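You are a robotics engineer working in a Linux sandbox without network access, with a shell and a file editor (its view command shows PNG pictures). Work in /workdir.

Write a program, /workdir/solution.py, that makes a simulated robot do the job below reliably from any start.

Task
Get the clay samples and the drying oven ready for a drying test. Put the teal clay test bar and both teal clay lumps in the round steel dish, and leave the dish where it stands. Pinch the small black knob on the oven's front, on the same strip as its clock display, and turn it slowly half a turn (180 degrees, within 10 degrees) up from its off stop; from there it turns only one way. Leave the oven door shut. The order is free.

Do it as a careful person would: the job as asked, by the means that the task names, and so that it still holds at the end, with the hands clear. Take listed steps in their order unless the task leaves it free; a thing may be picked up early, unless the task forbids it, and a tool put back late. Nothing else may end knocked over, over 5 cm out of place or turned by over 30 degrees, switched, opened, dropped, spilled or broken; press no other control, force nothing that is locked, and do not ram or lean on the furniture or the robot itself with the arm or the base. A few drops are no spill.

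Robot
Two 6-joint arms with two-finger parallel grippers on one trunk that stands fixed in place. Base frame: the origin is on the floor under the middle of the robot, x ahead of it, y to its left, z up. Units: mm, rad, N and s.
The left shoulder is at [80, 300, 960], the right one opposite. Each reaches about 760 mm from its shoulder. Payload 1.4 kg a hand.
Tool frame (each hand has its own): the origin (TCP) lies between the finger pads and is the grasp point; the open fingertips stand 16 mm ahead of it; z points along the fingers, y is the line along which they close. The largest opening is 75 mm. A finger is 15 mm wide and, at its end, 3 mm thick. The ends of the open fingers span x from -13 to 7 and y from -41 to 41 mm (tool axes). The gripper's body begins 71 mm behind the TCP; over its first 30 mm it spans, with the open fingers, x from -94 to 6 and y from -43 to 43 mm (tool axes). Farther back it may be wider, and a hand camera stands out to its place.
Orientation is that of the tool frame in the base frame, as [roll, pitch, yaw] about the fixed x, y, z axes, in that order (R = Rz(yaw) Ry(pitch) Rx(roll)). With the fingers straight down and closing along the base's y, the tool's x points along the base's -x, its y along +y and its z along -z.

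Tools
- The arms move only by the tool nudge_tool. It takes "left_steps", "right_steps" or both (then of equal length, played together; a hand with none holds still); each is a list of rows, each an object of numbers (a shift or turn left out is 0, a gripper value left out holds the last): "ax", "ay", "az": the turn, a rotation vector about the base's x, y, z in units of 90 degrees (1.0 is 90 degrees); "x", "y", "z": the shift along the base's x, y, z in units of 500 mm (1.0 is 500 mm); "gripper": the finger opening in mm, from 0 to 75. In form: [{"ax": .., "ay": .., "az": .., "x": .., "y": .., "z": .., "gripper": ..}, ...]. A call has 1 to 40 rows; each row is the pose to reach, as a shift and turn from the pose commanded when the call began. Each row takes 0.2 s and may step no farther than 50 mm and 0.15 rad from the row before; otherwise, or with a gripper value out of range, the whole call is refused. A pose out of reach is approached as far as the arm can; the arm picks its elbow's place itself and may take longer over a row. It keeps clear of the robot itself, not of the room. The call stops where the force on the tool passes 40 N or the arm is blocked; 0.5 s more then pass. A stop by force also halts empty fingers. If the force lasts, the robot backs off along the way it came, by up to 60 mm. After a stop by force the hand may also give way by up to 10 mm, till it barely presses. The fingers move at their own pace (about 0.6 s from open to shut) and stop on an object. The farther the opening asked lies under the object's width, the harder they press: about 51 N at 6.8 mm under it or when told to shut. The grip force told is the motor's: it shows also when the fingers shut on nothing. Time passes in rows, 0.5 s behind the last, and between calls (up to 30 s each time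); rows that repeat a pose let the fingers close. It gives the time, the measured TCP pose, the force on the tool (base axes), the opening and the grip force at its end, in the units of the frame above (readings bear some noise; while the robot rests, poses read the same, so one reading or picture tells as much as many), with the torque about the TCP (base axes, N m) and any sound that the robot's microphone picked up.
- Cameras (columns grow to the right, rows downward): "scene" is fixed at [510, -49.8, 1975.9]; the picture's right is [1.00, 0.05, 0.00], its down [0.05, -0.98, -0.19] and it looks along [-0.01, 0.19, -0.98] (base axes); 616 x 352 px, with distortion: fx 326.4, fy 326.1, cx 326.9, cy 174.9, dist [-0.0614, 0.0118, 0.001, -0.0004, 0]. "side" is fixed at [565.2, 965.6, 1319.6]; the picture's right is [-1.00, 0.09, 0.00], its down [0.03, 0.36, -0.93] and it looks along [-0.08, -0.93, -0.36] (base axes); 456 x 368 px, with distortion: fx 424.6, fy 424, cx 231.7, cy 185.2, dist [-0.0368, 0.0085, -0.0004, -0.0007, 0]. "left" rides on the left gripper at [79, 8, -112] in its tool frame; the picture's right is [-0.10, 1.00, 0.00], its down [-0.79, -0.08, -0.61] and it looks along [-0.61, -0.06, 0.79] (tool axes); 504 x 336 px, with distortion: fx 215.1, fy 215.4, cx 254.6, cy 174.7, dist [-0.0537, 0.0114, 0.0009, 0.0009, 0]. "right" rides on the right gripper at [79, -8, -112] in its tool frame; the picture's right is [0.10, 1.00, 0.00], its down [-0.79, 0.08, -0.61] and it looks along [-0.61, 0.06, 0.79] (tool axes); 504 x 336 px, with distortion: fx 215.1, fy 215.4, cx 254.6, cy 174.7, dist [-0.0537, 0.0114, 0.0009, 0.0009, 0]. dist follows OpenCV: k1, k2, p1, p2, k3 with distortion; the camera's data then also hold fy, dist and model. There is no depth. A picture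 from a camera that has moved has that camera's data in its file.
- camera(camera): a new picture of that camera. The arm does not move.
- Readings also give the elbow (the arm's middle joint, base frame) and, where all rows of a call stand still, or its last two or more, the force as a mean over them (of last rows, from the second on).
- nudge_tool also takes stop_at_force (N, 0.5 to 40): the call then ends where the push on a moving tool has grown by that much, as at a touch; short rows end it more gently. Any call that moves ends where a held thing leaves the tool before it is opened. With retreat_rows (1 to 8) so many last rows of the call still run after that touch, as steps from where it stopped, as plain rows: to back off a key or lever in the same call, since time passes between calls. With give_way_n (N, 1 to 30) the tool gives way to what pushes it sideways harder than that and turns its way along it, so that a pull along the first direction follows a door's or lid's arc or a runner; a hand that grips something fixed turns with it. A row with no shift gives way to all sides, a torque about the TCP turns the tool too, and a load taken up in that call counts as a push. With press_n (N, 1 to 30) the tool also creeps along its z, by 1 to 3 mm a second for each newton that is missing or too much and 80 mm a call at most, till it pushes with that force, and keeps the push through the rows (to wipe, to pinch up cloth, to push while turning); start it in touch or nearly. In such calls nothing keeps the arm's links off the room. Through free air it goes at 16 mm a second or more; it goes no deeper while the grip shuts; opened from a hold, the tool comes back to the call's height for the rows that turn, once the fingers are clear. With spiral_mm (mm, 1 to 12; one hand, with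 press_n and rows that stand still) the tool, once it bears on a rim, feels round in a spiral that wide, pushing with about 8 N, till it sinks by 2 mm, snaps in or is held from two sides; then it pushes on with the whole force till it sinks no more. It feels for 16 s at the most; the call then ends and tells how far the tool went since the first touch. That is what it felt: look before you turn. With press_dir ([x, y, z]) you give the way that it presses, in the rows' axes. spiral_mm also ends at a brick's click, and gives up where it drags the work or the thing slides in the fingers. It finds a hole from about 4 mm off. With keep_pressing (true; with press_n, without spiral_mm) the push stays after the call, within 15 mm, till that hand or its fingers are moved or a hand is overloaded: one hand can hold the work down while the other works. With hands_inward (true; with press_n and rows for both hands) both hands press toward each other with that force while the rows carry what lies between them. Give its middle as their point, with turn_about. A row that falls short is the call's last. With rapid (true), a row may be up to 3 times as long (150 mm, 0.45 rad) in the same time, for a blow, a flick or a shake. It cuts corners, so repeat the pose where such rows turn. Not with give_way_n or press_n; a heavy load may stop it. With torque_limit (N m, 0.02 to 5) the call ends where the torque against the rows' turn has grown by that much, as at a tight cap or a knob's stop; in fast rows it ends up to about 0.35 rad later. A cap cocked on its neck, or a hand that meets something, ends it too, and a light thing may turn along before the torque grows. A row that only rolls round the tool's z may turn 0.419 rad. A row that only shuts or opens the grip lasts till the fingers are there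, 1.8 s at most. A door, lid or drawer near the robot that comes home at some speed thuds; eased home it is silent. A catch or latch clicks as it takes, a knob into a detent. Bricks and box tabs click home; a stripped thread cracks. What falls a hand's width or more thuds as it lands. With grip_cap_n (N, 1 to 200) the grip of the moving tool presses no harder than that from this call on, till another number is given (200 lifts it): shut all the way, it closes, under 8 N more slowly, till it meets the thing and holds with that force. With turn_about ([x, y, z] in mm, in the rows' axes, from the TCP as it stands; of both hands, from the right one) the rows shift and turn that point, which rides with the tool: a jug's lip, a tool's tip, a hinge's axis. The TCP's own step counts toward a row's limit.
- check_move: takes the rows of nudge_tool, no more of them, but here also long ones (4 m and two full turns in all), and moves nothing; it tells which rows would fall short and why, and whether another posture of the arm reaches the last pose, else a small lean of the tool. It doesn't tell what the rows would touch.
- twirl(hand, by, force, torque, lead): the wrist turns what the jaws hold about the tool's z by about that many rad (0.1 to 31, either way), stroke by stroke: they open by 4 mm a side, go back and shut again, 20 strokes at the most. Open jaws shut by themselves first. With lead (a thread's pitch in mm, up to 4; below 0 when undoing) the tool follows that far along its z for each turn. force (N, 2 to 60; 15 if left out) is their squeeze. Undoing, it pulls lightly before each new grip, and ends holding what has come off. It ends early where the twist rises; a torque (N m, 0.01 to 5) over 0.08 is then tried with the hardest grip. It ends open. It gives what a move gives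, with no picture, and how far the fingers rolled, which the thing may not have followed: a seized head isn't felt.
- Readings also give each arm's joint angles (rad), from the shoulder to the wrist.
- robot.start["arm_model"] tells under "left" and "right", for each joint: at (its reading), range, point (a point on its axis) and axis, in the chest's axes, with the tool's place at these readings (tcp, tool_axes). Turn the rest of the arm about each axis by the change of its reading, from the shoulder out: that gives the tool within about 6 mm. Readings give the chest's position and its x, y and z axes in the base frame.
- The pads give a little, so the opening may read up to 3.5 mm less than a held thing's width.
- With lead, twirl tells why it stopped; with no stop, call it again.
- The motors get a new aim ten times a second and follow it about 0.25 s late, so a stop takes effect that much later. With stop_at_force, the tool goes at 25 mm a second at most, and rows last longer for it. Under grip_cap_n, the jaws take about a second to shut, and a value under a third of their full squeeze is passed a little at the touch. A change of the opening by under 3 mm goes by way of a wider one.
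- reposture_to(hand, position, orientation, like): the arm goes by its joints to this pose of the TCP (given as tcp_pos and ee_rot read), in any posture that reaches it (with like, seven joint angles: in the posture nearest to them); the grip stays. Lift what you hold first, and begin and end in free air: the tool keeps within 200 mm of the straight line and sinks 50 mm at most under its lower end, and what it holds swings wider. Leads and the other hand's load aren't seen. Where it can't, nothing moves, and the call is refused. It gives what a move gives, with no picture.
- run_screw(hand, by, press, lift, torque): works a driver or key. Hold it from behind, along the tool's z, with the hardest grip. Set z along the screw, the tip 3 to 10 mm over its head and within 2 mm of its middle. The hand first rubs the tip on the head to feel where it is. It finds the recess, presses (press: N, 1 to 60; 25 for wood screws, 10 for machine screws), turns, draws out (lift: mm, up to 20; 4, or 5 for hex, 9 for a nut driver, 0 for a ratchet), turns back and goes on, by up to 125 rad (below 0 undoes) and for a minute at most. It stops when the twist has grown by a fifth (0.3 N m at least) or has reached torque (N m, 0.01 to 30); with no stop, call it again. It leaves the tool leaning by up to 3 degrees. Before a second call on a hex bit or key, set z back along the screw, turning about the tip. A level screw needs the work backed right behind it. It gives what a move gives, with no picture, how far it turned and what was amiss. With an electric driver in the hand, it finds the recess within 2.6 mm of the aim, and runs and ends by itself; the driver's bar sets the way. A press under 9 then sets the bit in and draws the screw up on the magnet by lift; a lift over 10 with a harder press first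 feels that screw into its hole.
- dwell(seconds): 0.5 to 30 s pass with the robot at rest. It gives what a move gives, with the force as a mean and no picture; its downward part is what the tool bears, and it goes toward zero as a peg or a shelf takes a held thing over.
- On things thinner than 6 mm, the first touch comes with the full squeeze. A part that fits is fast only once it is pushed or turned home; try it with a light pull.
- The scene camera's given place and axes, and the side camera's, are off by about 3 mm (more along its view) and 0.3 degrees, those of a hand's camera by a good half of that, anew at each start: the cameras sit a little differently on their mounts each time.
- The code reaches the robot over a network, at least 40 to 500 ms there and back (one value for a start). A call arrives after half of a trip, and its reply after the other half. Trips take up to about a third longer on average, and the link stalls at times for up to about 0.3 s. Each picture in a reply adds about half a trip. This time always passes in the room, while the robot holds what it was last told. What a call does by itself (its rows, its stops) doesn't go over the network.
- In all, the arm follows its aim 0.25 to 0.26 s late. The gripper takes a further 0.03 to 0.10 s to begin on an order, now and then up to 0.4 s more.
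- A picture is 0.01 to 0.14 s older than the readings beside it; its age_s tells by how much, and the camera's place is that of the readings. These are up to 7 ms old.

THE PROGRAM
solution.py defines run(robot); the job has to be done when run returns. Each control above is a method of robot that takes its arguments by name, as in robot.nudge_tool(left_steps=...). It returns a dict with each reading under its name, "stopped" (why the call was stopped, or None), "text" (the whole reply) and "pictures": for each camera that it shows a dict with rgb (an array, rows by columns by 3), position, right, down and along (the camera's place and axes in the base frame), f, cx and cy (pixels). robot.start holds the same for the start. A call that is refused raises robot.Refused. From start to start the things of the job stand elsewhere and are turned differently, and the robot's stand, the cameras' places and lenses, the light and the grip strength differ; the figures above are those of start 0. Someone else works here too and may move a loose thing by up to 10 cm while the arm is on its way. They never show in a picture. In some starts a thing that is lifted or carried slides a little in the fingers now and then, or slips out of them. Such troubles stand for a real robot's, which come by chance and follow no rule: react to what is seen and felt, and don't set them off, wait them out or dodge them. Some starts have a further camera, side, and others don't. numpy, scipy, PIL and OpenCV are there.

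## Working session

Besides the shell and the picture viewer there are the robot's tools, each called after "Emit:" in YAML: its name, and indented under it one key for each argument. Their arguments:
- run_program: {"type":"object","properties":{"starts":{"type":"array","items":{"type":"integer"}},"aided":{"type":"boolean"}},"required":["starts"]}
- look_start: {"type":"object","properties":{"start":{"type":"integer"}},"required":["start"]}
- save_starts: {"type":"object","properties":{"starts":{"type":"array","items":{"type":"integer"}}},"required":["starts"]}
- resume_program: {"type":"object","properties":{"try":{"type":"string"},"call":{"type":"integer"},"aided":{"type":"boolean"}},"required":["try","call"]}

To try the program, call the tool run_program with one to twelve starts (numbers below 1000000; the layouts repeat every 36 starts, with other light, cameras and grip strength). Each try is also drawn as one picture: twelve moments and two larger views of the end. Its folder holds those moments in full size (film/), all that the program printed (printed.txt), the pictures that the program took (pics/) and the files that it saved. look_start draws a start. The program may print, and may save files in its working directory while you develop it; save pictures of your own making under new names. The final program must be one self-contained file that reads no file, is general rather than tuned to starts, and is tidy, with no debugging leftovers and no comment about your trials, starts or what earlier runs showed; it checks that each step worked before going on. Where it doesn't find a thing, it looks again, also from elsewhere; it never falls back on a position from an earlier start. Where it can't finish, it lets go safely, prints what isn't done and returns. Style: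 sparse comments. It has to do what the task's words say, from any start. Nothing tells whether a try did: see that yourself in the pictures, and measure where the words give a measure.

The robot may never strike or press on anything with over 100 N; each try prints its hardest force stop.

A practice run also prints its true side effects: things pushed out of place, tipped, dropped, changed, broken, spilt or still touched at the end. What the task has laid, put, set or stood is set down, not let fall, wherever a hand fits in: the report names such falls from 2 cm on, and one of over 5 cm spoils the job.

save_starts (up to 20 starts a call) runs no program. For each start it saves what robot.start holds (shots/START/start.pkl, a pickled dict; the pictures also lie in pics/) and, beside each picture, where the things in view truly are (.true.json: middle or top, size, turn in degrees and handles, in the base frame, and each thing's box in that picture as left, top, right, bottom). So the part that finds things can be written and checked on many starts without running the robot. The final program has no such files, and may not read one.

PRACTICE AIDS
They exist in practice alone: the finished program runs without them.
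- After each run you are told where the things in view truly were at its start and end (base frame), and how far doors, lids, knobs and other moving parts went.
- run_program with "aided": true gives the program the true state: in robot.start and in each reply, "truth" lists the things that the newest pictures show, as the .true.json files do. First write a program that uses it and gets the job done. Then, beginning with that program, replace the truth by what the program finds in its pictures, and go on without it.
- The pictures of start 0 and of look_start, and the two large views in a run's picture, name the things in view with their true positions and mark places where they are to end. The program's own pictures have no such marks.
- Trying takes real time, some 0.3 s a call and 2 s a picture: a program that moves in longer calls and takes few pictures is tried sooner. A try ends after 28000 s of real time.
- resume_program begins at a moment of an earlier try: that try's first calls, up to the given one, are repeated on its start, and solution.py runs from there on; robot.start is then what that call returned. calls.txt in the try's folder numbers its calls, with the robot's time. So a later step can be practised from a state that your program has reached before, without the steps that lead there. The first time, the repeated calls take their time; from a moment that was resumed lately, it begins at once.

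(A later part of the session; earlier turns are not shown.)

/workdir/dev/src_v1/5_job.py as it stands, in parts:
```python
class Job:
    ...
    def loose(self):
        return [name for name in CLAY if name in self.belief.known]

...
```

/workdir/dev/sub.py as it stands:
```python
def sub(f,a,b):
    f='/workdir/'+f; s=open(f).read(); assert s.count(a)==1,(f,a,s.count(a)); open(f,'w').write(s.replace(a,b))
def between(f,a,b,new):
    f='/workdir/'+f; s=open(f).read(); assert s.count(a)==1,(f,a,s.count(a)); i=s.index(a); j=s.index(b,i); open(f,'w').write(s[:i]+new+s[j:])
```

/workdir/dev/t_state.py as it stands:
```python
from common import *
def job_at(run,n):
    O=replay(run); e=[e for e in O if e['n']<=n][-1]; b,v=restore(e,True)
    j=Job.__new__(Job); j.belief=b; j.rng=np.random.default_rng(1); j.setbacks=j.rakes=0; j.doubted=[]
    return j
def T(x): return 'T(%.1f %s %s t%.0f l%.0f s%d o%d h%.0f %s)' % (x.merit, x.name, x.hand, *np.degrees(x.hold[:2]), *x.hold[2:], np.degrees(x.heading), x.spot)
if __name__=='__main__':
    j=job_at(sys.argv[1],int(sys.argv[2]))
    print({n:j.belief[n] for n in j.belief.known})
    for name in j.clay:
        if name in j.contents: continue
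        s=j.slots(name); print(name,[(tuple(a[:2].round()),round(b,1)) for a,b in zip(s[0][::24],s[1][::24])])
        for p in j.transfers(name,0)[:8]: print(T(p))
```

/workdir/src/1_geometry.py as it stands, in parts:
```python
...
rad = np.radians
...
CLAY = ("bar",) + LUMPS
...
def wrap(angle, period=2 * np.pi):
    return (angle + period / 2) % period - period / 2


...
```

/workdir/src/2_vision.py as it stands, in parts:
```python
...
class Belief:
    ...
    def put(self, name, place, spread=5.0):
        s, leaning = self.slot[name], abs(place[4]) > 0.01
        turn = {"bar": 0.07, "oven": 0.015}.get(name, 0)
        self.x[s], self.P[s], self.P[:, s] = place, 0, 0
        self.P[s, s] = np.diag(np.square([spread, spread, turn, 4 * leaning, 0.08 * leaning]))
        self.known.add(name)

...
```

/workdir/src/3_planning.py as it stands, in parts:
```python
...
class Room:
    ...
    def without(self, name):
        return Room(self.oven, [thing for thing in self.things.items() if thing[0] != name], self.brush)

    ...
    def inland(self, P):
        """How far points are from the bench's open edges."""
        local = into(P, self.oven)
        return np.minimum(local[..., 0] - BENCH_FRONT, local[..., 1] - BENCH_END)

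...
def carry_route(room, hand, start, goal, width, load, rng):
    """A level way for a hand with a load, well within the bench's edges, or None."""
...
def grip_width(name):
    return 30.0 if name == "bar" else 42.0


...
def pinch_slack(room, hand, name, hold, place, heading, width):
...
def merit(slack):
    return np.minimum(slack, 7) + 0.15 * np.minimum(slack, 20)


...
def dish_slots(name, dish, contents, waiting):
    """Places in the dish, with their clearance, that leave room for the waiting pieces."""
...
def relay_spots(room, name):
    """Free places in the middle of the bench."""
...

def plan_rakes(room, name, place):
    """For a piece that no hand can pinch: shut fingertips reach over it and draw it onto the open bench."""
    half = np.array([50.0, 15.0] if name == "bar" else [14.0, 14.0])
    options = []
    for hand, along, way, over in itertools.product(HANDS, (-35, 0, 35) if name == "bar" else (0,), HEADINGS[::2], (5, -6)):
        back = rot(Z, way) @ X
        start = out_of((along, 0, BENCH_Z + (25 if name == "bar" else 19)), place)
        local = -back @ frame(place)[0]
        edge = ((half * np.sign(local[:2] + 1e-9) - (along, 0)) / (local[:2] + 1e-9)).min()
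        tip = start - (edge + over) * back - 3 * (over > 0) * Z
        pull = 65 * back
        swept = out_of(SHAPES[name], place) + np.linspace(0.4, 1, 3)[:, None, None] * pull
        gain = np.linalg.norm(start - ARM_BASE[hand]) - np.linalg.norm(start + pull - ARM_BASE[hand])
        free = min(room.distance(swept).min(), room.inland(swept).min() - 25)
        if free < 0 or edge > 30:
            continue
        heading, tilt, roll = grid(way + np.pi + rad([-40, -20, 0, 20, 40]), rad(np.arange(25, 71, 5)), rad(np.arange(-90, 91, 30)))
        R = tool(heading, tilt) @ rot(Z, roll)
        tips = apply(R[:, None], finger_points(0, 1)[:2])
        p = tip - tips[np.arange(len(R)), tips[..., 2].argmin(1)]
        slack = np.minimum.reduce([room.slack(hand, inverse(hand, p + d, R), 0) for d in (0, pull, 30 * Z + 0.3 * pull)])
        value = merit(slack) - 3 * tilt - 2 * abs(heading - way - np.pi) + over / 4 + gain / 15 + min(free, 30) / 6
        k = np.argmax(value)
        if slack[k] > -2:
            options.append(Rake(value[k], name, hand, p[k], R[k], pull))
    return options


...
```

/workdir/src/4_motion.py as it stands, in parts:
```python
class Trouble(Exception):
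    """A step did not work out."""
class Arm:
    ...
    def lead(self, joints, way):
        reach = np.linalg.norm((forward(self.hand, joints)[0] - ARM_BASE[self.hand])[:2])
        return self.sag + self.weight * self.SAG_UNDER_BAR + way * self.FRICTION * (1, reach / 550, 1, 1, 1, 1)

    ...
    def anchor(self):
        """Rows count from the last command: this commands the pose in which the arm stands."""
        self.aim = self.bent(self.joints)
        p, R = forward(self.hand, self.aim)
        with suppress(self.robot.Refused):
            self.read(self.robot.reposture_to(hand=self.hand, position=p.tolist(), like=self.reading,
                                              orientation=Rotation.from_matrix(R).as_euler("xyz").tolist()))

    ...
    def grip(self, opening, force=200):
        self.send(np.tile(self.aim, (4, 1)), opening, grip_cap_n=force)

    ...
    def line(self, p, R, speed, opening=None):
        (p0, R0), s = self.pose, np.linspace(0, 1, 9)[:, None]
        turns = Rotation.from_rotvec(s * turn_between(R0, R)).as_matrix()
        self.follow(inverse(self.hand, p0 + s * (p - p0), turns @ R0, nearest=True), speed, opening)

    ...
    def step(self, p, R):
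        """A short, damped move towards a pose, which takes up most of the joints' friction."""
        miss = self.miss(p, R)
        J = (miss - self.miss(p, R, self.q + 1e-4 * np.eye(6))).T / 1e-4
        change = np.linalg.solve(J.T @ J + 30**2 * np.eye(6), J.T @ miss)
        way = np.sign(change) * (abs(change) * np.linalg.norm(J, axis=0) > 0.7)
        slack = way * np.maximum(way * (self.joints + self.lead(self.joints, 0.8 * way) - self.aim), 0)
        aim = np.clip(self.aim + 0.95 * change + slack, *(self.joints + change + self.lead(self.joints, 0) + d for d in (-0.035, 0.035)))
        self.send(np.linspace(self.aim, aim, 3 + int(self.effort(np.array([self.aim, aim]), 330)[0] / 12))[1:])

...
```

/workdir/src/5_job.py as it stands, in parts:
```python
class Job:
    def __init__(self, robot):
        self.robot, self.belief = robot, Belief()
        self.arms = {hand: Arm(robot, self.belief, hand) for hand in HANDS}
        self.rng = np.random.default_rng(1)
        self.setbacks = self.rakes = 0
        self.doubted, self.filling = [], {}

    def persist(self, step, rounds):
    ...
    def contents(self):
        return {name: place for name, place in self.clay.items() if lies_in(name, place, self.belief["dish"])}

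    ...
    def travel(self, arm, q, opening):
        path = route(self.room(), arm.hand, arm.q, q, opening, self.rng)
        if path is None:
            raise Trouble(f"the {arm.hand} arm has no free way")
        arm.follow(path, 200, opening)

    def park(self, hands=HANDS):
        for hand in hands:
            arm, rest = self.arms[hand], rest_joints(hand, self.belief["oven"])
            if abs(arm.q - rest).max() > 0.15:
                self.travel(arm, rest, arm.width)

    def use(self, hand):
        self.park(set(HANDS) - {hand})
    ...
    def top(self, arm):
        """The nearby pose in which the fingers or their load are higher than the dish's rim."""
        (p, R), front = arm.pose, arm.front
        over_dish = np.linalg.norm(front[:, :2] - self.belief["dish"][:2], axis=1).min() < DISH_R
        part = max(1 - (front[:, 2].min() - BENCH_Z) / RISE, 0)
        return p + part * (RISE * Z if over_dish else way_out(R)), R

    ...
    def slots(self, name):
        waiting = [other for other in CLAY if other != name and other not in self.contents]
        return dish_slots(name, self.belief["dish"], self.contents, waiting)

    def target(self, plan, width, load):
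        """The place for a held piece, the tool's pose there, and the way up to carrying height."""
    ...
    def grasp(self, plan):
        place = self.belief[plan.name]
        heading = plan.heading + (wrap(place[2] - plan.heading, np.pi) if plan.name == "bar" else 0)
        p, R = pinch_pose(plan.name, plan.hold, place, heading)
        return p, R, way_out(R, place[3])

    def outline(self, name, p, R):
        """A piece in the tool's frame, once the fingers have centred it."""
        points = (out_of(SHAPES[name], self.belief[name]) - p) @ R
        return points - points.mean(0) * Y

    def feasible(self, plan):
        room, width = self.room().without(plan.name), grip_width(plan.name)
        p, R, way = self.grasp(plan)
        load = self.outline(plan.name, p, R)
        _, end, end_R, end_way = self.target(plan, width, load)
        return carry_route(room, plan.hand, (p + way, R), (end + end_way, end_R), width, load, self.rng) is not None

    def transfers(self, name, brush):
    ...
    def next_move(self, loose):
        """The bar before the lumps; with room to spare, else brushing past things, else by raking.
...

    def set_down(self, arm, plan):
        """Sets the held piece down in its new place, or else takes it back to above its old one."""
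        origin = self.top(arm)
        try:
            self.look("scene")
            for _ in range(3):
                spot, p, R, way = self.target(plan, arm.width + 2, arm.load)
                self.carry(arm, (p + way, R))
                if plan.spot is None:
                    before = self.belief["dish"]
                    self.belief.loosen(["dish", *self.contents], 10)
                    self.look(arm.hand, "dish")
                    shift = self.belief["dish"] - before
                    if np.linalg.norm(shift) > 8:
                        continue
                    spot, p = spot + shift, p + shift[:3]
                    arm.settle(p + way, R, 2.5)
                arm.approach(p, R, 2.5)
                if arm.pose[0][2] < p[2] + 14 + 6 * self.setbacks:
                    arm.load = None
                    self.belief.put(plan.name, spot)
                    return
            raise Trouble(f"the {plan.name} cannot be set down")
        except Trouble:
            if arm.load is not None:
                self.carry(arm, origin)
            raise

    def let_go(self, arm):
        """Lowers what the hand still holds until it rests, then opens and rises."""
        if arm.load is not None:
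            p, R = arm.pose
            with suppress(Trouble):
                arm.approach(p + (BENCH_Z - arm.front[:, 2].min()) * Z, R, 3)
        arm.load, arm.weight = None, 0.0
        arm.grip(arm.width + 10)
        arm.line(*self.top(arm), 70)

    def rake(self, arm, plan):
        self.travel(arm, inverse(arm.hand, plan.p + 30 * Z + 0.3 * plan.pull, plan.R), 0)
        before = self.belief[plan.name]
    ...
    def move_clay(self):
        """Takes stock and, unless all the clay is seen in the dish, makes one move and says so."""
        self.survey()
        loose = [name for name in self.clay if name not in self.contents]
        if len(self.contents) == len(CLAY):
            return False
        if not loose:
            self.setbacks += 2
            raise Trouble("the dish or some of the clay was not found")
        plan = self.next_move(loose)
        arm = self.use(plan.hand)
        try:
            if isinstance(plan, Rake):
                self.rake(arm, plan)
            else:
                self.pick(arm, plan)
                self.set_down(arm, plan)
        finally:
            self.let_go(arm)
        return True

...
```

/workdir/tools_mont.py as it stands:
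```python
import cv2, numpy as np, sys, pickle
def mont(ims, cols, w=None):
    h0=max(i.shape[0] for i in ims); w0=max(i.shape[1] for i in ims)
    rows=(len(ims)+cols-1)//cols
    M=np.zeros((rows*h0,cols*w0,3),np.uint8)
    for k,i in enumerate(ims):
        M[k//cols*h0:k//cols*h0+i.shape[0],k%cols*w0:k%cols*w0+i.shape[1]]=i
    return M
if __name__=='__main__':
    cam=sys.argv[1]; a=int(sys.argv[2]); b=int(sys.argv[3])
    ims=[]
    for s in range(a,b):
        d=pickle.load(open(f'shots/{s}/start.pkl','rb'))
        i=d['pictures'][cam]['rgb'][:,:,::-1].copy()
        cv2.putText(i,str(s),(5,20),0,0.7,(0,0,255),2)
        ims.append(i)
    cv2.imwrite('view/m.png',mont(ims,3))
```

```bash
cd /workdir && for r in runs/01[4-9]*; do awk -v r=$r '/held test bar/{print prev} {prev=$0}' $r/trace.txt | sed 's/.* w \([0-9.]*\) .*/\1/' | sort -n | awk -v r=$r '{a[NR]=$1} END{printf "%s:%s-%s ", substr(r,6), a[1], a[NR]}'; done; echo; sed -n 60,125p runs/019_start11/trace.txt | cut -c1-230; cat dev/common.py | head -60
```

```text
014_start14:29.5-29.5 014_start2:29.4-29.4 014_start28:29.4-29.4 014_start30:29.4-29.5 015_start30:29.5-29.5 016_start1:29.6-29.6 016_start11:29.4-29.4 016_start13:29.4-29.4 016_start15:29.4-29.4 016_start16:29.4-29.4 016_start17:30.2-30.2 016_start18:29.6-30.3 016_start19:29.4-29.4 016_start24:29.4-29.4 016_start3:29.5-29.5 016_start30:29.5-29.5 016_start4:29.5-29.6 017_start13:- 018_start13:- 019_start0:29.5-29.5 019_start10:29.4-29.4 019_start11:29.4-29.4 019_start12:29.5-29.5 019_start13:29.4-29.4 019_start17:30.0-30.5 019_start20:29.8-29.8 019_start5:29.6-29.6 019_start6:29.5-29.5 019_start7:29.6-29.6 019_start8:29.5-29.5 019_start9:29.4-29.4 
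   #29 look_out(right [ 647.3 -292.7    0. ]) -> view:right 
#29 t52 look_out(right [ 647.6 -132.7    0. ])
      #30 t55 r rows 7 tcp [ 539.6 -128.1 1012.6] F [-8.  -3.6 -3.6] w 74.9 0.1  
   #31 observe(view:right) -> {bar:0.49 dish:0.96 oven:0.97} off [-0.3  1.6 -2.7  3.3 -0.1 -1.1] tcp [-2.  -5.1 -3.5]
   #31 look_out(right [ 647.6 -132.7    0. ]) -> view:right 
#31 t55 pick(right T(15.8 bar right t38 l0 s0 o56 h-0 None))
      #32 t57 r rows 5 tcp [539.3 -29.4 983.3] F [-6.1 -4.2 -2.6] w 56.1 0.1  
   #33 observe(view:right) -> {bar:1.00 dish:0.94 oven:0.96 seco:0.80} off [-0.6  1.5 -2.5  3.2  0.2 -1.4] tcp [-0.9 -7.5 -4. ]
      #34 t59 r rows 2 tcp [542.3 -25.5 982.1] F [-1.7 -1.1 -0.1] w 56.1 0.0  
      #35 t60 r rows 5 tcp [551.4 -26.2 953. ] F [-3.2 -2.1  0.2] w 56.1 0.0  
      #36 t61 r rows 2 tcp [555.3 -26.1 947.2] F [0.1 1.5 1.9] w 56.1 0.0  
      #37 t62 r rows 2 tcp [560.  -27.  935.7] F [-3.8 -2.8 -0.2] w 56.1 0.0  
      #38 t63 r rows 2 tcp [564.7 -26.8 933.3] F [-2.2 -0.1  1.3] w 56.1 0.1  
      #39 t64 r rows 2 tcp [568.9 -27.6 923.7] F [-9.9 -5.  -1.9] w 56.1 0.0  
   #39 approach([567.9 -34.3 919.7] arr 2.00) -> 1.74 err [-0.2 -1.1 -1.3] sag [-0.  -0.1  0.2 -0.3 -0.   0.1]
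      #40 t66 r rows 4 tcp [569.5 -27.6 924. ] F [1.  0.7 1.6] w 29.4 53.8  
      #41 t67 r rows 4 tcp [568.7 -27.6 934.8] F [-5.5 -3.2 -3.3] w 29.4 54.1  
         held test bar [ 2.5  4.1 -7.9] tilt 0 z 922.0
   #41 pick(right T(15.8 bar right t38 l0 s0 o56 h-0 None)) -> None {dish:[ 562.9 -163.9    0.     0.     0. ] firs:[544.  236.2  -0.1   0.    0. ] oven:[ 716.3 -293.2   -0.2    0.     0. ] seco:[671.2 331.1  -0.1   0.    0. ]} in
      TRUE bar[570.0, -31.0, 922.0, 0.0, 0] dish[561.0, -162.0, 921.0, -72.0, 0] lump0[542.0, 237.0, 909.0, 95.0, 22] lump1[673.0, 333.0, 910.0, 78.0, 26]
#41 t67 set_down(right T(15.8 bar right t38 l0 s0 o56 h-0 None))
   #42 observe(view:scene) -> {dish:0.83 firs:1.00 oven:0.95 seco:1.00} 
      #43 t71 r rows 11 tcp [ 559.6 -169.8  986.4] F [ 0.5  0.5 -1. ] w 0.0 36.8 stopped in row 11 (right hand): the held thing left the tool; the commanded pose is now the measured one 
#43 t71 let_go(right)
      #44 t72 r rows 4 tcp [ 559.6 -169.7  986.4] F [-3.1 -0.1 -1.7] w 9.9 0.0  
      #45 t73 r rows 1 tcp [ 559.7 -169.7  986.4] F [-2.5 -0.9 -1. ] w 9.9 0.0  
Setback: the right hand has lost its load.
#45 t73 survey()
      #46 t76 r rows 11 tcp [ 394.9 -296.8 1062.8] F [2.6 1.7 1.7] w 9.9 0.1  
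   #47 find_dish( view:scene) -> [0.65 [ 563.7 -163.4    0.     0.     0. ]] 
   #47 observe(view:scene) -> {dish:0.76 oven:0.94} 
   #47 find_clay( view:scene) -> {bar:[ 555.8 -159.3    0.3   13.     0. ] firs:[542.9 236.7  -0.    0.    0. ] seco:[673.2 330.4  -0.    0.    0. ]} 
   #47 observe(view:scene) -> {bar:0.86 dish:0.80 firs:1.00 oven:0.94 seco:1.00} 
   #47 survey() -> None {bar:[ 559.2 -153.5   15.4   13.     0. ] dish:[ 562.7 -164.8    0.     0.     0. ] firs:[543.3 236.5  -0.2   0.    0. ] oven:[ 716.3 -293.3   -0.2    0.     0. ] seco:[673.8 330.6  -0.2   0.    0. ]} in [b
      TRUE bar[558.0, -149.0, 929.0, 15.0, 90] dish[561.0, -162.0, 921.0, -72.0, 0] lump0[542.0, 237.0, 909.0, 95.0, 22] lump1[673.0, 333.0, 910.0, 78.0, 26]
#47 t76 pick(left T(1.3 first lump left t45 l0 s-2 o70 h0 [572.2   7.1   0.    0.    0. ]))
      #48 t81 l rows 8 tcp [501.5 238.9 973.8] F [-3.2  2.  -1. ] w 69.6 0.1  
   #49 observe(view:left) -> {firs:1.00 oven:0.97} off [ 0.5  0.8 -1.5  2.2 -0.4 -3.7] tcp [-0.7 -0.3 -0.9]
      #50 t83 l rows 2 tcp [503.2 234.4 975.8] F [-2.8 -0.4 -0.6] w 69.6 0.0  
      #51 t84 l rows 5 tcp [516.3 233.1 948.2] F [-2.9 -0.6  0.2] w 69.6 0.1  
      #52 t85 l rows 2 tcp [522.6 232.4 942.2] F [-3.  -0.2  1.4] w 69.6 0.0  
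      #53 t86 l rows 2 tcp [526.4 234.5 934.8] F [-1.  -1.2  2. ] w 69.6 0.0  
      #54 t87 l rows 2 tcp [530.7 233.5 928.7] F [-4.4  0.2  0.2] w 69.6 0.1  
      #55 t88 l rows 2 tcp [535.3 234.1 921.1] F [ 0.9 -0.6  1. ] w 69.6 0.0  
   #55 approach([534.6 233.8 918.3] arr 2.00) -> 1.33 err [0.8 0.4 1. ] sag [-0.2 -0.3 -0.1 -0.5  0.2  0. ]
      #56 t89 l rows 2 tcp [537.8 233.3 920.3] F [-0.9 -1.1  1.3] w 69.6 0.0  
      #57 t90 l rows 2 tcp [537.5 233.6 919.2] F [ 1.2 -2.1  4.1] w 69.6 0.0  
      #58 t92 l rows 4 tcp [537.8 234.  919.2] F [-0.3  0.   2.7] w 45.2 26.2  
      #59 t94 l rows 3 tcp [538.1 234.2 934.1] F [-0.8 -0.3 -3. ] w 45.2 26.1  
         held lump [ 4.3 -0.7 -9. ] tilt 22 z 923.0
   #59 pick(left T(1.3 first lump left t45 l0 s-2 o70 h0 [572.2   7.1   0.    0.    0. ])) -> None {bar:[ 559.2 -153.5   15.4   13.     0. ] dish:[ 562.7 -164.8    0.     0.     0. ] oven:[ 716.4 -293.2   -0.1    0.     0. ] seco:
      TRUE bar[558.0, -149.0, 929.0, 15.0, 90] dish[561.0, -162.0, 921.0, -72.0, 0] lump0[542.0, 233.0, 923.0, 95.0, 22] lump1[673.0, 333.0, 910.0, 78.0, 26]
#59 t94 set_down(left T(1.3 first lump left t45 l0 s-2 o70 h0 [572.2   7.1   0.    0.    0. ]))
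   #60 observe(view:scene) -> {bar:0.86 dish:0.77 oven:0.94 seco:0.86} 
      #61 t98 l rows 14 tcp [556.5   4.1 936.9] F [-5.7  5.4 -2.5] w 45.2 26.2  
         held lump [ 4.8  2.1 -9.4] tilt 21 z 924.0
      #62 t99 l rows 2 tcp [561.    5.  934.8] F [-3.8  2.5 -0.1] w 45.2 25.8  
         held lump [ 4.8  0.4 -9.8] tilt 22 z 922.0
      #63 t100 l rows 2 tcp [560.5   5.7 926.3] F [ 4.6 -4.4  0.8] w 45.2 26.2  
         held lump [  3.9   0.1 -10. ] tilt 21 z 913.0
      #64 t101 l rows 2 tcp [565.4   4.4 923.7] F [ 1.4 -2.8  0.8] w 45.2 26.1  
         held lump [ 4.1  0.5 -9.1] tilt 22 z 911.0
      #65 t102 l rows 2 tcp [565.6   4.9 922.5] F [-0.3  0.  -1.4] w 45.2 26.4  
         held lump [ 4.1  0.2 -9.9] tilt 22 z 909.0
   #65 approach([563.8   7.1 918.3] arr 2.50) -> 1.82 err [ 1.  -1.3  0.6] sag [-0.2 -0.3  0.1 -0.7  0.3  0.1]
   #65 set_down(left T(1.3 first lump left t45 l0 s-2 o70 h0 [572.2   7.1   0.    0.    0. ])) -> None {bar:[ 559.4 -153.1   15.8   13.     0. ] dish:[ 562.6 -165.     0.     0.     0. ] firs:[572.2   7.1   0.    0.    0. ] oven:[
import sys,glob,os,pickle,json
sys.path.insert(0,'/workdir/dev'); sys.path.insert(0,'/workdir')
import numpy as np
np.set_printoptions(precision=2,suppress=True,linewidth=170)
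from cam import shot
from tools_mont import mont
SRC='\n\n'.join(open(f).read() for f in sorted(glob.glob('/workdir/src/*.py')))
exec(compile(SRC,'SRC','exec'))
def truth_places(T):
    out={};k=0
    for t in T:
        c=t['centre']
        if 'dial' in t['name']: out['oven']=np.array([t['pivot'][0],t['pivot'][1],np.arctan2(t['axis'][1],t['axis'][0]),0,0])
        elif 'test bar' in t['name']: out['bar']=np.array([c[0],c[1],np.radians(t['yaw']),0,0])
        elif 'dish' in t['name']: out['dish']=np.array([c[0],c[1],0.,0,0])
        elif 'lump' in t['name']: out[LUMPS[k]]=np.array([c[0],c[1],0.,0,0]); k+=1
    return out
ALL=sorted(int(s) for s in os.listdir('/workdir/shots'))
def rd_joints(h,rd):
    j=rd[h+"_joint angles"]; s=1 if h=="right" else -1
    return np.array([s*j[0],j[1],j[3],j[4],-s*(j[5]-np.pi/2),s*j[6]])
def mkview(name,pic,st): return View(name,pic,{h:rd_joints(h,st) for h in HANDS},{h:st[h+'_gripper_width'] for h in HANDS},dict.fromkeys(HANDS))
def drawfit(b,v,scale=1):
    im=v.rgb[:,:,::-1].copy(); fr=b.free_pixels(v); im[fr<.5]=im[fr<.5]*.6+(90,0,0); im=cv2.resize(im.clip(0,255).astype(np.uint8),None,fx=scale,fy=scale)
    m=b.linearise(v,b.x,4)
    if m is not None:
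        for u in m[0]: cv2.circle(im,tuple(((u+.5)*scale).astype(int).tolist()),1 if scale>1 else 0,(0,0,255),-1)
    return im
def pics(run):
    log=pickle.load(open(f'/workdir/runs/{run}/log.pkl','rb'))
    for k,(tag,rd) in enumerate(log):
        if 'left_tcp_pos' in rd: st=rd
        for h in('left','right'):
            if tag.startswith('pic '+h): yield h,rd['pictures'][h],st
from replay import replay
def restore(e,after=False):
    b=Belief(); x,P=(e['x1'],e['P1']) if after else (e['x'],e['P'])
    src=[];dst=[]
    for k,s in e['slot'].items():
        if k in b.slot:
            n=min(s.stop-s.start,b.slot[k].stop-b.slot[k].start); src+=list(range(s.start,s.start+n)); dst+=list(range(b.slot[k].start,b.slot[k].start+n))
    b.x[dst]=x[src]; b.P[np.ix_(dst,dst)]=P[np.ix_(src,src)]; b.known=set(e['known']); b.knob_angle=e['knob']
    return b,View(e['name'],e['pic'],e['joints'],e['widths'],e['loads'])awk: fatal: cannot open file `runs/017_start13/trace.txt' for reading: No such file or directory
awk: fatal: cannot open file `runs/018_start13/trace.txt' for reading: No such file or directory
```

```bash
cd /workdir && cat > /tmp/e1.py <<'E'
import sys; sys.path.insert(0,'/workdir/dev')
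from sub import *
sub('src/4_motion.py',"""        slack = way * np.maximum(way * (self.joints + self.lead(self.joints, 0.8 * way) - self.aim), 0)
""","""        slack = way * np.clip(way * (self.joints + self.lead(self.joints, 0.8 * way) - self.aim), 0, 1.8 * self.FRICTION)
""")
sub('src/5_job.py',"""                self.travel(arm, rest, arm.width)
""","""                self.travel(arm, rest, arm.width)
                arm.anchor()
""")
sub('src/3_planning.py','''def plan_rakes(''','''def plan_rolls(room, plan):
    """For a bar that was picked up off its side: spots at which the leaning hand lays it over, the best first."""
    spots, plans = relay_spots(room, "bar"), []
    for lean in rad([-56, 56]) if len(spots) else ():
        hold = plan.hold._replace(lean=lean, opening=26.0)
        slack = pinch_slack(room, plan.hand, "bar", hold, spots, spots[:, 2], 36)
        value = merit(slack) - 0.3 * abs(wrap(spots[:, 2] - plan.heading))
        value -= 0.05 * np.maximum(90 - room.inland(spots[:, :3] * (1, 1, 0)), 0)
        plans += [plan._replace(merit=value[k], hold=hold, spot=spots[k]) for k in np.flatnonzero(slack > 0)]
    return sorted(plans, key=lambda plan: -plan.merit)


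def plan_rakes(''')
sub('src/5_job.py',"""        self.setbacks = self.rakes = 0
        self.doubted, self.filling = [], {}
""","""        self.setbacks = self.rakes = self.bar_checks = 0
        self.doubted, self.filling, self.bar_laid = [], {}, False
""")
sub('src/5_job.py',"""        waiting = [other for other in CLAY if other != name and other not in self.contents]
        return dish_slots(name, self.belief["dish"], self.contents, waiting)
""","""        others = {other: place for other, place in self.contents.items() if other != name}
        return dish_slots(name, self.belief["dish"], others, set(CLAY) - {name, *others})
""")
sub('src/5_job.py',"""    def feasible(self, plan):
        room, width = self.room().without(plan.name), grip_width(plan.name)
        p, R, way = self.grasp(plan)
        load = self.outline(plan.name, p, R)
        _, end, end_R, end_way = self.target(plan, width, load)
        return carry_route(room, plan.hand, (p + way, R), (end + end_way, end_R), width, load, self.rng) is not None
""","""    def can_carry(self, plan, start, load):
        room, width = self.room().without(plan.name), grip_width(plan.name)
        _, p, R, way = self.target(plan, width, load)
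        return carry_route(room, plan.hand, start, (p + way, R), width, load, self.rng) is not None

    def feasible(self, plan):
        p, R, way = self.grasp(plan)
        return self.can_carry(plan, (p + way, R), self.outline(plan.name, p, R))
""")
sub('src/5_job.py','''    def set_down(self, arm, plan):
''','''    def righted(self, arm, plan):
        """The plan for a held piece; a bar that lay on its side is first laid over on the bench."""
        if plan.name == "bar" and arm.width < 27:
            for roll in plan_rolls(self.room(), plan)[:20]:
                if self.can_carry(roll, self.top(arm), arm.load):
                    return roll
            raise Trouble("there is no room to lay the bar over")
        return plan

    def set_down(self, arm, plan):
''')
sub('src/5_job.py','''                    self.belief.put(plan.name, spot)
                    return
''','''                    self.belief.put(plan.name, spot)
                    self.bar_laid |= plan.name == "bar" and plan.spot is None
                    return
''')
sub('src/5_job.py','''        arm.grip(arm.width + 10)
''','''        arm.grip(arm.width + 10)
        p, R = arm.pose
        if abs(R[2, 1]) > 0.6:
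            arm.line(p - 40 * R[:, 2], R, 40)
''')
sub('src/5_job.py','''        loose = [name for name in self.clay if name not in self.contents]
        if len(self.contents) == len(CLAY):
            return False
''','''        loose = [name for name in self.clay if name not in self.contents]
        if "bar" in loose:
            self.bar_laid = False
        elif "bar" in self.contents and not self.bar_laid and self.bar_checks < 4:
            # A bar that has fallen in may lie on its side.
            self.bar_checks += 1
            loose.append("bar")
        elif len(self.contents) == len(CLAY):
            return False
''')
sub('src/5_job.py','''                self.set_down(arm, plan)
''','''                self.set_down(arm, self.righted(arm, plan))
''')
E
python3 /tmp/e1.py && ./build.sh dev && cat > /tmp/t1.py <<'E'
import sys; sys.path.insert(0,'/workdir/dev')
from t_state import *
j=job_at('019_start11',47); j.bar_checks=0; j.bar_laid=False
print({n:j.belief[n] for n in j.belief.known})
import time;t=time.time()
p=j.next_move(['bar']); print(T(p),time.time()-t)
for r in plan_rolls(j.room().without('bar'),p)[:6]: print(T(r))
E
python3 /tmp/t1.py; cat dev/replay.py
```

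```text
1649 lines
{'bar': array([ 559.17, -153.51,    0.27,   13.  ,    0.  ]), 'second lump': array([673.77, 330.65,  -0.  ,   0.  ,   0.  ]), 'dish': array([ 562.69, -164.83,    0.  ,    0.  ,    0.  ]), 'oven': array([ 716.29, -293.3 ,   -0.  ,    0.  ,    0.  ]), 'first lump': array([543.26, 236.51,  -0.  ,   0.  ,   0.  ])}
T(17.1 bar right t30 l0 s0 o56 h15 None) 2.5238633155822754
T(7.0 bar right t30 l-56 s0 o26 h15 [ 631.12 -353.05    0.26    0.      0.  ])
T(7.0 bar right t30 l56 s0 o26 h15 [602.31  47.04   0.26   0.     0.  ])
T(6.9 bar right t30 l56 s0 o26 h15 [602.43  87.04   0.     0.     0.  ])
T(6.9 bar right t30 l56 s0 o26 h15 [ 601.24 -312.96    0.      0.      0.  ])
T(6.9 bar right t30 l-56 s0 o26 h15 [ 601.12 -352.96    0.      0.      0.  ])
T(6.9 bar right t30 l56 s0 o26 h15 [632.31  46.95   0.     0.     0.  ])
"""Re-run a try's own solution.py on its logged replies, collecting the belief before every observe()."""
import sys,pickle,os,io,contextlib,copy,numpy as np
def replay(run,quiet=True):
    d=f'/workdir/runs/{run}'
    log=pickle.load(open(d+'/log.pkl','rb'))
    if os.path.exists(d+'/obs.pkl'):
        O=pickle.load(open(d+'/obs.pkl','rb'))
        for e in O:
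            if 'pic' not in e: e['pic']=log[e['n']][2]['pictures'][e['name']]
        return O
    class Fake:
        start=log[0][2]; Refused=type('Refused',(Exception,),{}); k=0
        def __getattr__(s,name):
            def call(**kw):
                s.k+=1; assert log[s.k][0]==name,(s.k,name,log[s.k][0]); return log[s.k][2]
            return call
    g={'REPLAY':True}; exec(compile(open(d+'/solution.py').read(),'sol','exec'),g)
    out=[]; f=g['Belief'].observe; fake=Fake()
    def obs(b,v,*a,**k):
        fr=sys._getframe(1); callers=[]
        while fr: callers.append(fr.f_code.co_name); fr=fr.f_back
        e=dict(n=fake.k,name=v.name,x=b.x.copy(),P=b.P.copy(),slot=b.slot,known=set(b.known),knob=b.knob_angle,pic=log[fake.k][2]['pictures'][v.name],joints=v.joints,widths=v.widths,loads=v.loads,truth=copy.deepcopy(g['SPY'].truth),callers=callers)
        e['res']=f(b,v,*a,**k); e['x1']=b.x.copy(); e['P1']=b.P.copy(); out.append(e); return e['res']
    g['Belief'].observe=obs
    with contextlib.redirect_stdout(io.StringIO()) as s: g['run'](fake)
    if fake.k!=len(log)-1: print('replay ended early',fake.k,len(log),s.getvalue()[-400:])
    pickle.dump(out,open(d+'/obs.pkl','wb')); return out
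if __name__=='__main__':
    for r in sys.argv[1:]: print(r,len(replay(r)))
```

Emit:
resume_program:
  try: "019_start11"
  call: 46
  aided: true

```text
start 11: the program ran to its end; ended at 511 s after 285 calls; force stops 0; side effects: test bar tipped; dish was pushed out of place; picture: runs/020_start11/film.png
truly, at the start (base frame, mm): clay test bar middle [563.0, 131.0, 912.0], turned -55.0 degrees; steel parts dish middle [561.0, -162.0, 921.0], turned -72.0 degrees; clay lump middle [542.0, 237.0, 909.0], turned 95.0 degrees; clay lump middle [673.0, 333.0, 910.0], turned 78.0 degrees; drying oven heat dial middle [704.0, -290.0, 972.0], turned to 0.0 degrees (shut 0.0, open 270.0); bench scale tare button middle [776.0, 370.0, 964.0], slid to -0.0 (shut 0.0, open 2.0)
truly, at the end (base frame, mm): clay test bar middle [553.0, -225.0, 926.0], turned 48.0 degrees; steel parts dish middle [565.0, -227.0, 921.0], turned -53.0 degrees; clay lump middle [604.0, -218.0, 923.0], turned 49.0 degrees; clay lump middle [577.0, -264.0, 924.0], turned -29.0 degrees; drying oven heat dial middle [704.0, -290.0, 972.0], turned to 180.6 degrees (shut 0.0, open 270.0); bench scale tare button middle [776.0, 370.0, 964.0], slid to -0.0 (shut 0.0, open 2.0); drying oven door middle [721.0, -133.0, 1255.0], turned to 0.0 degrees (shut 0.0, open 110.0)
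truly, parts that move: drying oven heat dial turns from 0 (shut) to 270 (open) degrees: 0 at the start, 0 to 180.6 on the way, 180.6 at the end; bench scale tare button slides from 0 (shut) to 2 (open) mm: -0 at the start, -0 to -0 on the way, -0 at the end; drying oven door turns from 0 (shut) to 110 (open) degrees: 0 at the start, 0 to 0 on the way, 0 at the end
```

```bash
cd /workdir && grep -v "^      #\|held" runs/020_start11/trace.txt | cut -c1-260 | head -70
```

```text
   #3 observe(view:scene) -> {oven:0.91} 
#3 t78 survey()
   #4 find_dish( view:scene) -> [0.65 [ 565.8 -162.     0.     0.     0. ]] 
   #4 observe(view:scene) -> {dish:0.73 oven:0.93} 
   #4 find_clay( view:scene) -> {bar:[ 556.2 -158.4    0.3   13.     0. ] firs:[544.9 235.6  -0.    0.    0. ] seco:[675.1 329.4  -0.    0.    0. ]} 
   #4 observe(view:scene) -> {bar:0.73 dish:0.78 firs:1.00 oven:0.93 seco:0.93} 
   #4 survey() -> None {bar:[ 561.2 -152.5   15.4   13.     0. ] dish:[ 564.6 -163.8    0.     0.     0. ] firs:[544.6 236.2  -0.1   0.    0. ] oven:[ 718.3 -291.5   -0.1    0.     0. ] seco:[674.8 330.1  -0.1   0.    0. ]} in [bar]
      TRUE bar[558.0, -149.0, 929.0, 15.0, 90] dish[561.0, -162.0, 921.0, -72.0, 0] lump0[542.0, 237.0, 909.0, 95.0, 22] lump1[673.0, 333.0, 910.0, 78.0, 26]
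#4 t78 calibrate(right)
#4 t78 look_out(right [ 648.3 -291.3    0. ])
   #6 observe(view:right) -> {bar:0.67 dish:0.92 oven:0.99} off [-0.3  1.3 -2.1  2.8  0.  -1.1] tcp [-2.9 -3.4 -3. ]
   #6 look_out(right [ 648.3 -291.3    0. ]) -> view:right 
#6 t86 look_out(right [ 648.6 -131.3    0. ])
   #8 observe(view:right) -> {bar:0.58 dish:0.89 oven:0.96} off [-0.3  1.5 -2.1  2.7 -0.2 -1.2] tcp [-1.7 -5.3 -4.6]
   #8 look_out(right [ 648.6 -131.3    0. ]) -> view:right 
#8 t89 pick(right T(17.1 bar right t30 l0 s0 o56 h15 None))
   #10 observe(view:right) -> {bar:0.46 dish:0.97 oven:0.97 seco:0.80} off [-0.2  1.2 -1.9  2.7  0.1 -1.4] tcp [-3.1 -4.1 -3.9]
#10 t91 let_go(right)
Setback: the bar is not seen where it was.
#12 t94 survey()
   #15 find_dish( view:scene) -> [0.65 [ 563.  -163.6    0.     0.     0. ]] 
   #15 observe(view:scene) -> {bar:0.77 dish:0.76 oven:0.94} 
   #15 find_clay( view:scene) -> {firs:[542.3 234.8  -0.    0.    0. ] seco:[672.5 328.6  -0.    0.    0. ]} 
   #15 observe(view:scene) -> {bar:0.91 dish:0.82 firs:1.00 oven:0.94 seco:1.00} 
   #15 survey() -> None {bar:[ 559.8 -151.9   16.8   13.     0. ] dish:[ 562.8 -164.7    0.     0.     0. ] firs:[542.8 236.2  -0.1   0.    0. ] oven:[ 716.6 -292.8   -0.1    0.     0. ] seco:[672.8 330.3  -0.1   0.    0. ]} in [bar]
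      TRUE bar[558.0, -149.0, 929.0, 15.0, 90] dish[561.0, -162.0, 921.0, -72.0, 0] lump0[542.0, 237.0, 909.0, 95.0, 22] lump1[673.0, 333.0, 910.0, 78.0, 26]
#15 t98 pick(right T(17.0 bar right t30 l0 s0 o56 h17 None))
   #17 observe(view:right) -> {bar:0.55 dish:0.92 oven:0.93 seco:0.87} off [-0.5  1.4 -2.1  2.8  0.2 -1.4] tcp [-2.  -6.3 -3.7]
   #22 approach([ 555.4 -149.5  933.4] arr 2.00) -> 1.17 err [-0.4  0.4 -0.3] sag [-0.  -0.   0.2 -0.2 -0.1  0. ]
   #24 pick(right T(17.0 bar right t30 l0 s0 o56 h17 None)) -> None {dish:[ 561.4 -164.1    0.     0.     0. ] firs:[542.8 236.2  -0.1   0.    0. ] oven:[ 716.5 -292.7   -0.1    0.     0. ] seco:[674.4 329.2  -0.1   0.    0. ]} in []
      TRUE bar[558.0, -147.0, 935.0, 16.0, 90] dish[561.0, -162.0, 921.0, -72.0, 0] lump0[542.0, 237.0, 909.0, 95.0, 22] lump1[673.0, 333.0, 910.0, 78.0, 26]
#24 t114 set_down(right T(6.9 bar right t30 l-56 s0 o26 h17 [ 631.4 -352.6    0.3    0.     0. ]))
   #25 observe(view:scene) -> {dish:1.00 firs:1.00 oven:0.94 seco:0.86} 
   #28 approach([ 625.3 -348.7  925. ] arr 2.50) -> 1.56 err [-0.6  0.2  1.4] sag [ 0.  -0.   0.1 -0.4 -0.4 -0.1]
   #28 set_down(right T(6.9 bar right t30 l-56 s0 o26 h17 [ 631.4 -352.6    0.3    0.     0. ])) -> None {bar:[ 631.4 -352.6   15.     0.     0. ] dish:[ 561.7 -164.2    0.     0.     0. ] firs:[542.6 236.1  -0.1   0.    0. ] oven:[ 716.5 -292.7   -0.1    0.  
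      TRUE bar[629.0, -345.0, 923.0, 17.0, 34] dish[561.0, -162.0, 921.0, -72.0, 0] lump0[542.0, 237.0, 909.0, 95.0, 22] lump1[673.0, 333.0, 910.0, 78.0, 26]
#28 t121 let_go(right)
#31 t126 survey()
   #34 find_dish( view:scene) -> [0.63 [ 563.6 -165.1    0.     0.     0. ]] 
   #34 observe(view:scene) -> {dish:0.75 oven:0.94} 
   #34 find_clay( view:scene) -> {bar:[ 639.5 -371.3    0.3    0.     0. ] firs:[542.2 236.9  -0.    0.    0. ] seco:[672.3 330.7  -0.    0.    0. ]} 
   #34 observe(view:scene) -> {bar:1.00 dish:0.75 firs:1.00 oven:0.94 seco:1.00} 
   #34 survey() -> None {bar:[ 638.1 -371.8   15.4    0.     0. ] dish:[ 562.6 -164.8    0.     0.     0. ] firs:[542.7 236.6  -0.1   0.    0. ] oven:[ 716.6 -292.8   -0.1    0.     0. ] seco:[673.3 331.   -0.1   0.    0. ]} in []
      TRUE bar[636.0, -368.0, 915.0, 14.0, 90] dish[561.0, -162.0, 921.0, -72.0, 0] lump0[542.0, 237.0, 909.0, 95.0, 22] lump1[673.0, 333.0, 910.0, 78.0, 26]
#34 t130 pick(right T(16.0 bar right t38 l0 s0 o56 h15 None))
   #36 observe(view:right) -> {bar:0.57 dish:0.89 oven:0.92} off [ 0.   1.1 -1.7  2.6 -0.  -0.9] tcp [-3.8  0.6 -4.5]
   #42 approach([ 632.1 -373.7  919.7] arr 2.00) -> 1.98 err [1.6 0.9 0.6] sag [-0.1  0.  -0.2 -0.   0.1 -0. ]
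   #44 pick(right T(16.0 bar right t38 l0 s0 o56 h15 None)) -> None {dish:[ 563.4 -164.6    0.     0.     0. ] firs:[542.7 236.6  -0.1   0.    0. ] oven:[ 715.8 -293.    -0.1    0.     0. ] seco:[673.3 331.   -0.1   0.    0. ]} in []
      TRUE bar[638.0, -373.0, 926.0, 14.0, 90] dish[561.0, -162.0, 921.0, -72.0, 0] lump0[542.0, 237.0, 909.0, 95.0, 22] lump1[673.0, 333.0, 910.0, 78.0, 26]
#44 t147 set_down(right T(5.5 bar right t38 l56 s0 o26 h15 [631.6  47.2   0.3   0.    0. ]))
   #45 observe(view:scene) -> {dish:0.82 firs:1.00 oven:0.95 seco:1.00} 
   #48 approach([627.3  41.2 925. ] arr 2.50) -> 2.34 err [-1.6 -1.4  0.9] sag [-0.1  0.1  0.1 -0.2  0.4  0. ]
   #48 set_down(right T(5.5 bar right t38 l56 s0 o26 h15 [631.6  47.2   0.3   0.    0. ])) -> None {bar:[631.6  47.2  15.    0.    0. ] dish:[ 562.7 -165.     0.     0.     0. ] firs:[542.7 236.7  -0.1   0.    0. ] oven:[ 716.  -293.    -0.1    0.     0. ] sec
      TRUE bar[628.0, 45.0, 919.0, 14.0, 146] dish[561.0, -162.0, 921.0, -72.0, 0] lump0[542.0, 237.0, 909.0, 95.0, 22] lump1[673.0, 333.0, 910.0, 78.0, 26]
#48 t156 let_go(right)
#51 t162 survey()
   #54 find_dish( view:scene) -> [0.63 [ 563.2 -165.2    0.     0.     0. ]] 
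   #54 observe(view:scene) -> {dish:0.76 oven:0.94} 
   #54 find_clay( view:scene) -> {bar:[625.7  32.6   0.1   0.    0. ] firs:[542.1 236.7  -0.    0.    0. ] seco:[672.3 330.5  -0.    0.    0. ]} 
   #54 observe(view:scene) -> {bar:1.00 dish:0.77 firs:1.00 oven:0.94 seco:1.00} 
   #54 survey() -> None {bar:[626.4  31.9  10.3   0.    0. ] dish:[ 562.2 -164.8    0.     0.     0. ] firs:[542.6 236.9  -0.1   0.    0. ] oven:[ 716.  -293.1   -0.1    0.     0. ] seco:[673.3 331.3  -0.1   0.    0. ]} in []
      TRUE bar[625.0, 33.0, 912.0, 11.0, 180] dish[561.0, -162.0, 921.0, -72.0, 0] lump0[542.0, 237.0, 909.0, 95.0, 22] lump1[673.0, 333.0, 910.0, 78.0, 26]
#54 t167 pick(right T(15.0 bar right t51 l0 s0 o56 h10 None))
   #56 observe(view:right) -> {bar:0.95 dish:0.82 oven:0.99 seco:0.67} off [-0.2  1.  -1.4  2.9 -0.2 -1.1] tcp [-2.5 -6.4 -8.6]
   #63 approach([619.5  30.3 918.3] arr 2.00) -> 1.88 err [ 0.8 -0.6 -1.5] sag [-0.  -0.1 -0.2 -0.   0.1  0.1]
   #65 pick(right T(15.0 bar right t51 l0 s0 o56 h10 None)) -> None {dish:[ 561.  -165.1    0.     0.     0. ] firs:[542.6 236.9  -0.1   0.    0. ] oven:[ 716.  -292.9   -0.2    0.     0. ] seco:[673.4 331.3  -0.1   0.    0. ]} in []
      TRUE bar[624.0, 31.0, 921.0, 11.0, 179] dish[561.0, -162.0, 921.0, -72.0, 0] lump0[542.0, 237.0, 909.0, 95.0, 22] lump1[673.0, 333.0, 910.0, 78.0, 26]
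#65 t185 set_down(right T(15.0 bar right t51 l0 s0 o56 h10 None))
   #66 observe(view:scene) -> {dish:0.77 firs:1.00 oven:0.93 seco:1.00} 
   #68 observe(view:right) -> {dish:0.38 oven:0.88 seco:0.80} off [ 0.   0.8 -0.8  2.5  0.1 -1.3] tcp [-4.  -2.1 -8.7]
```

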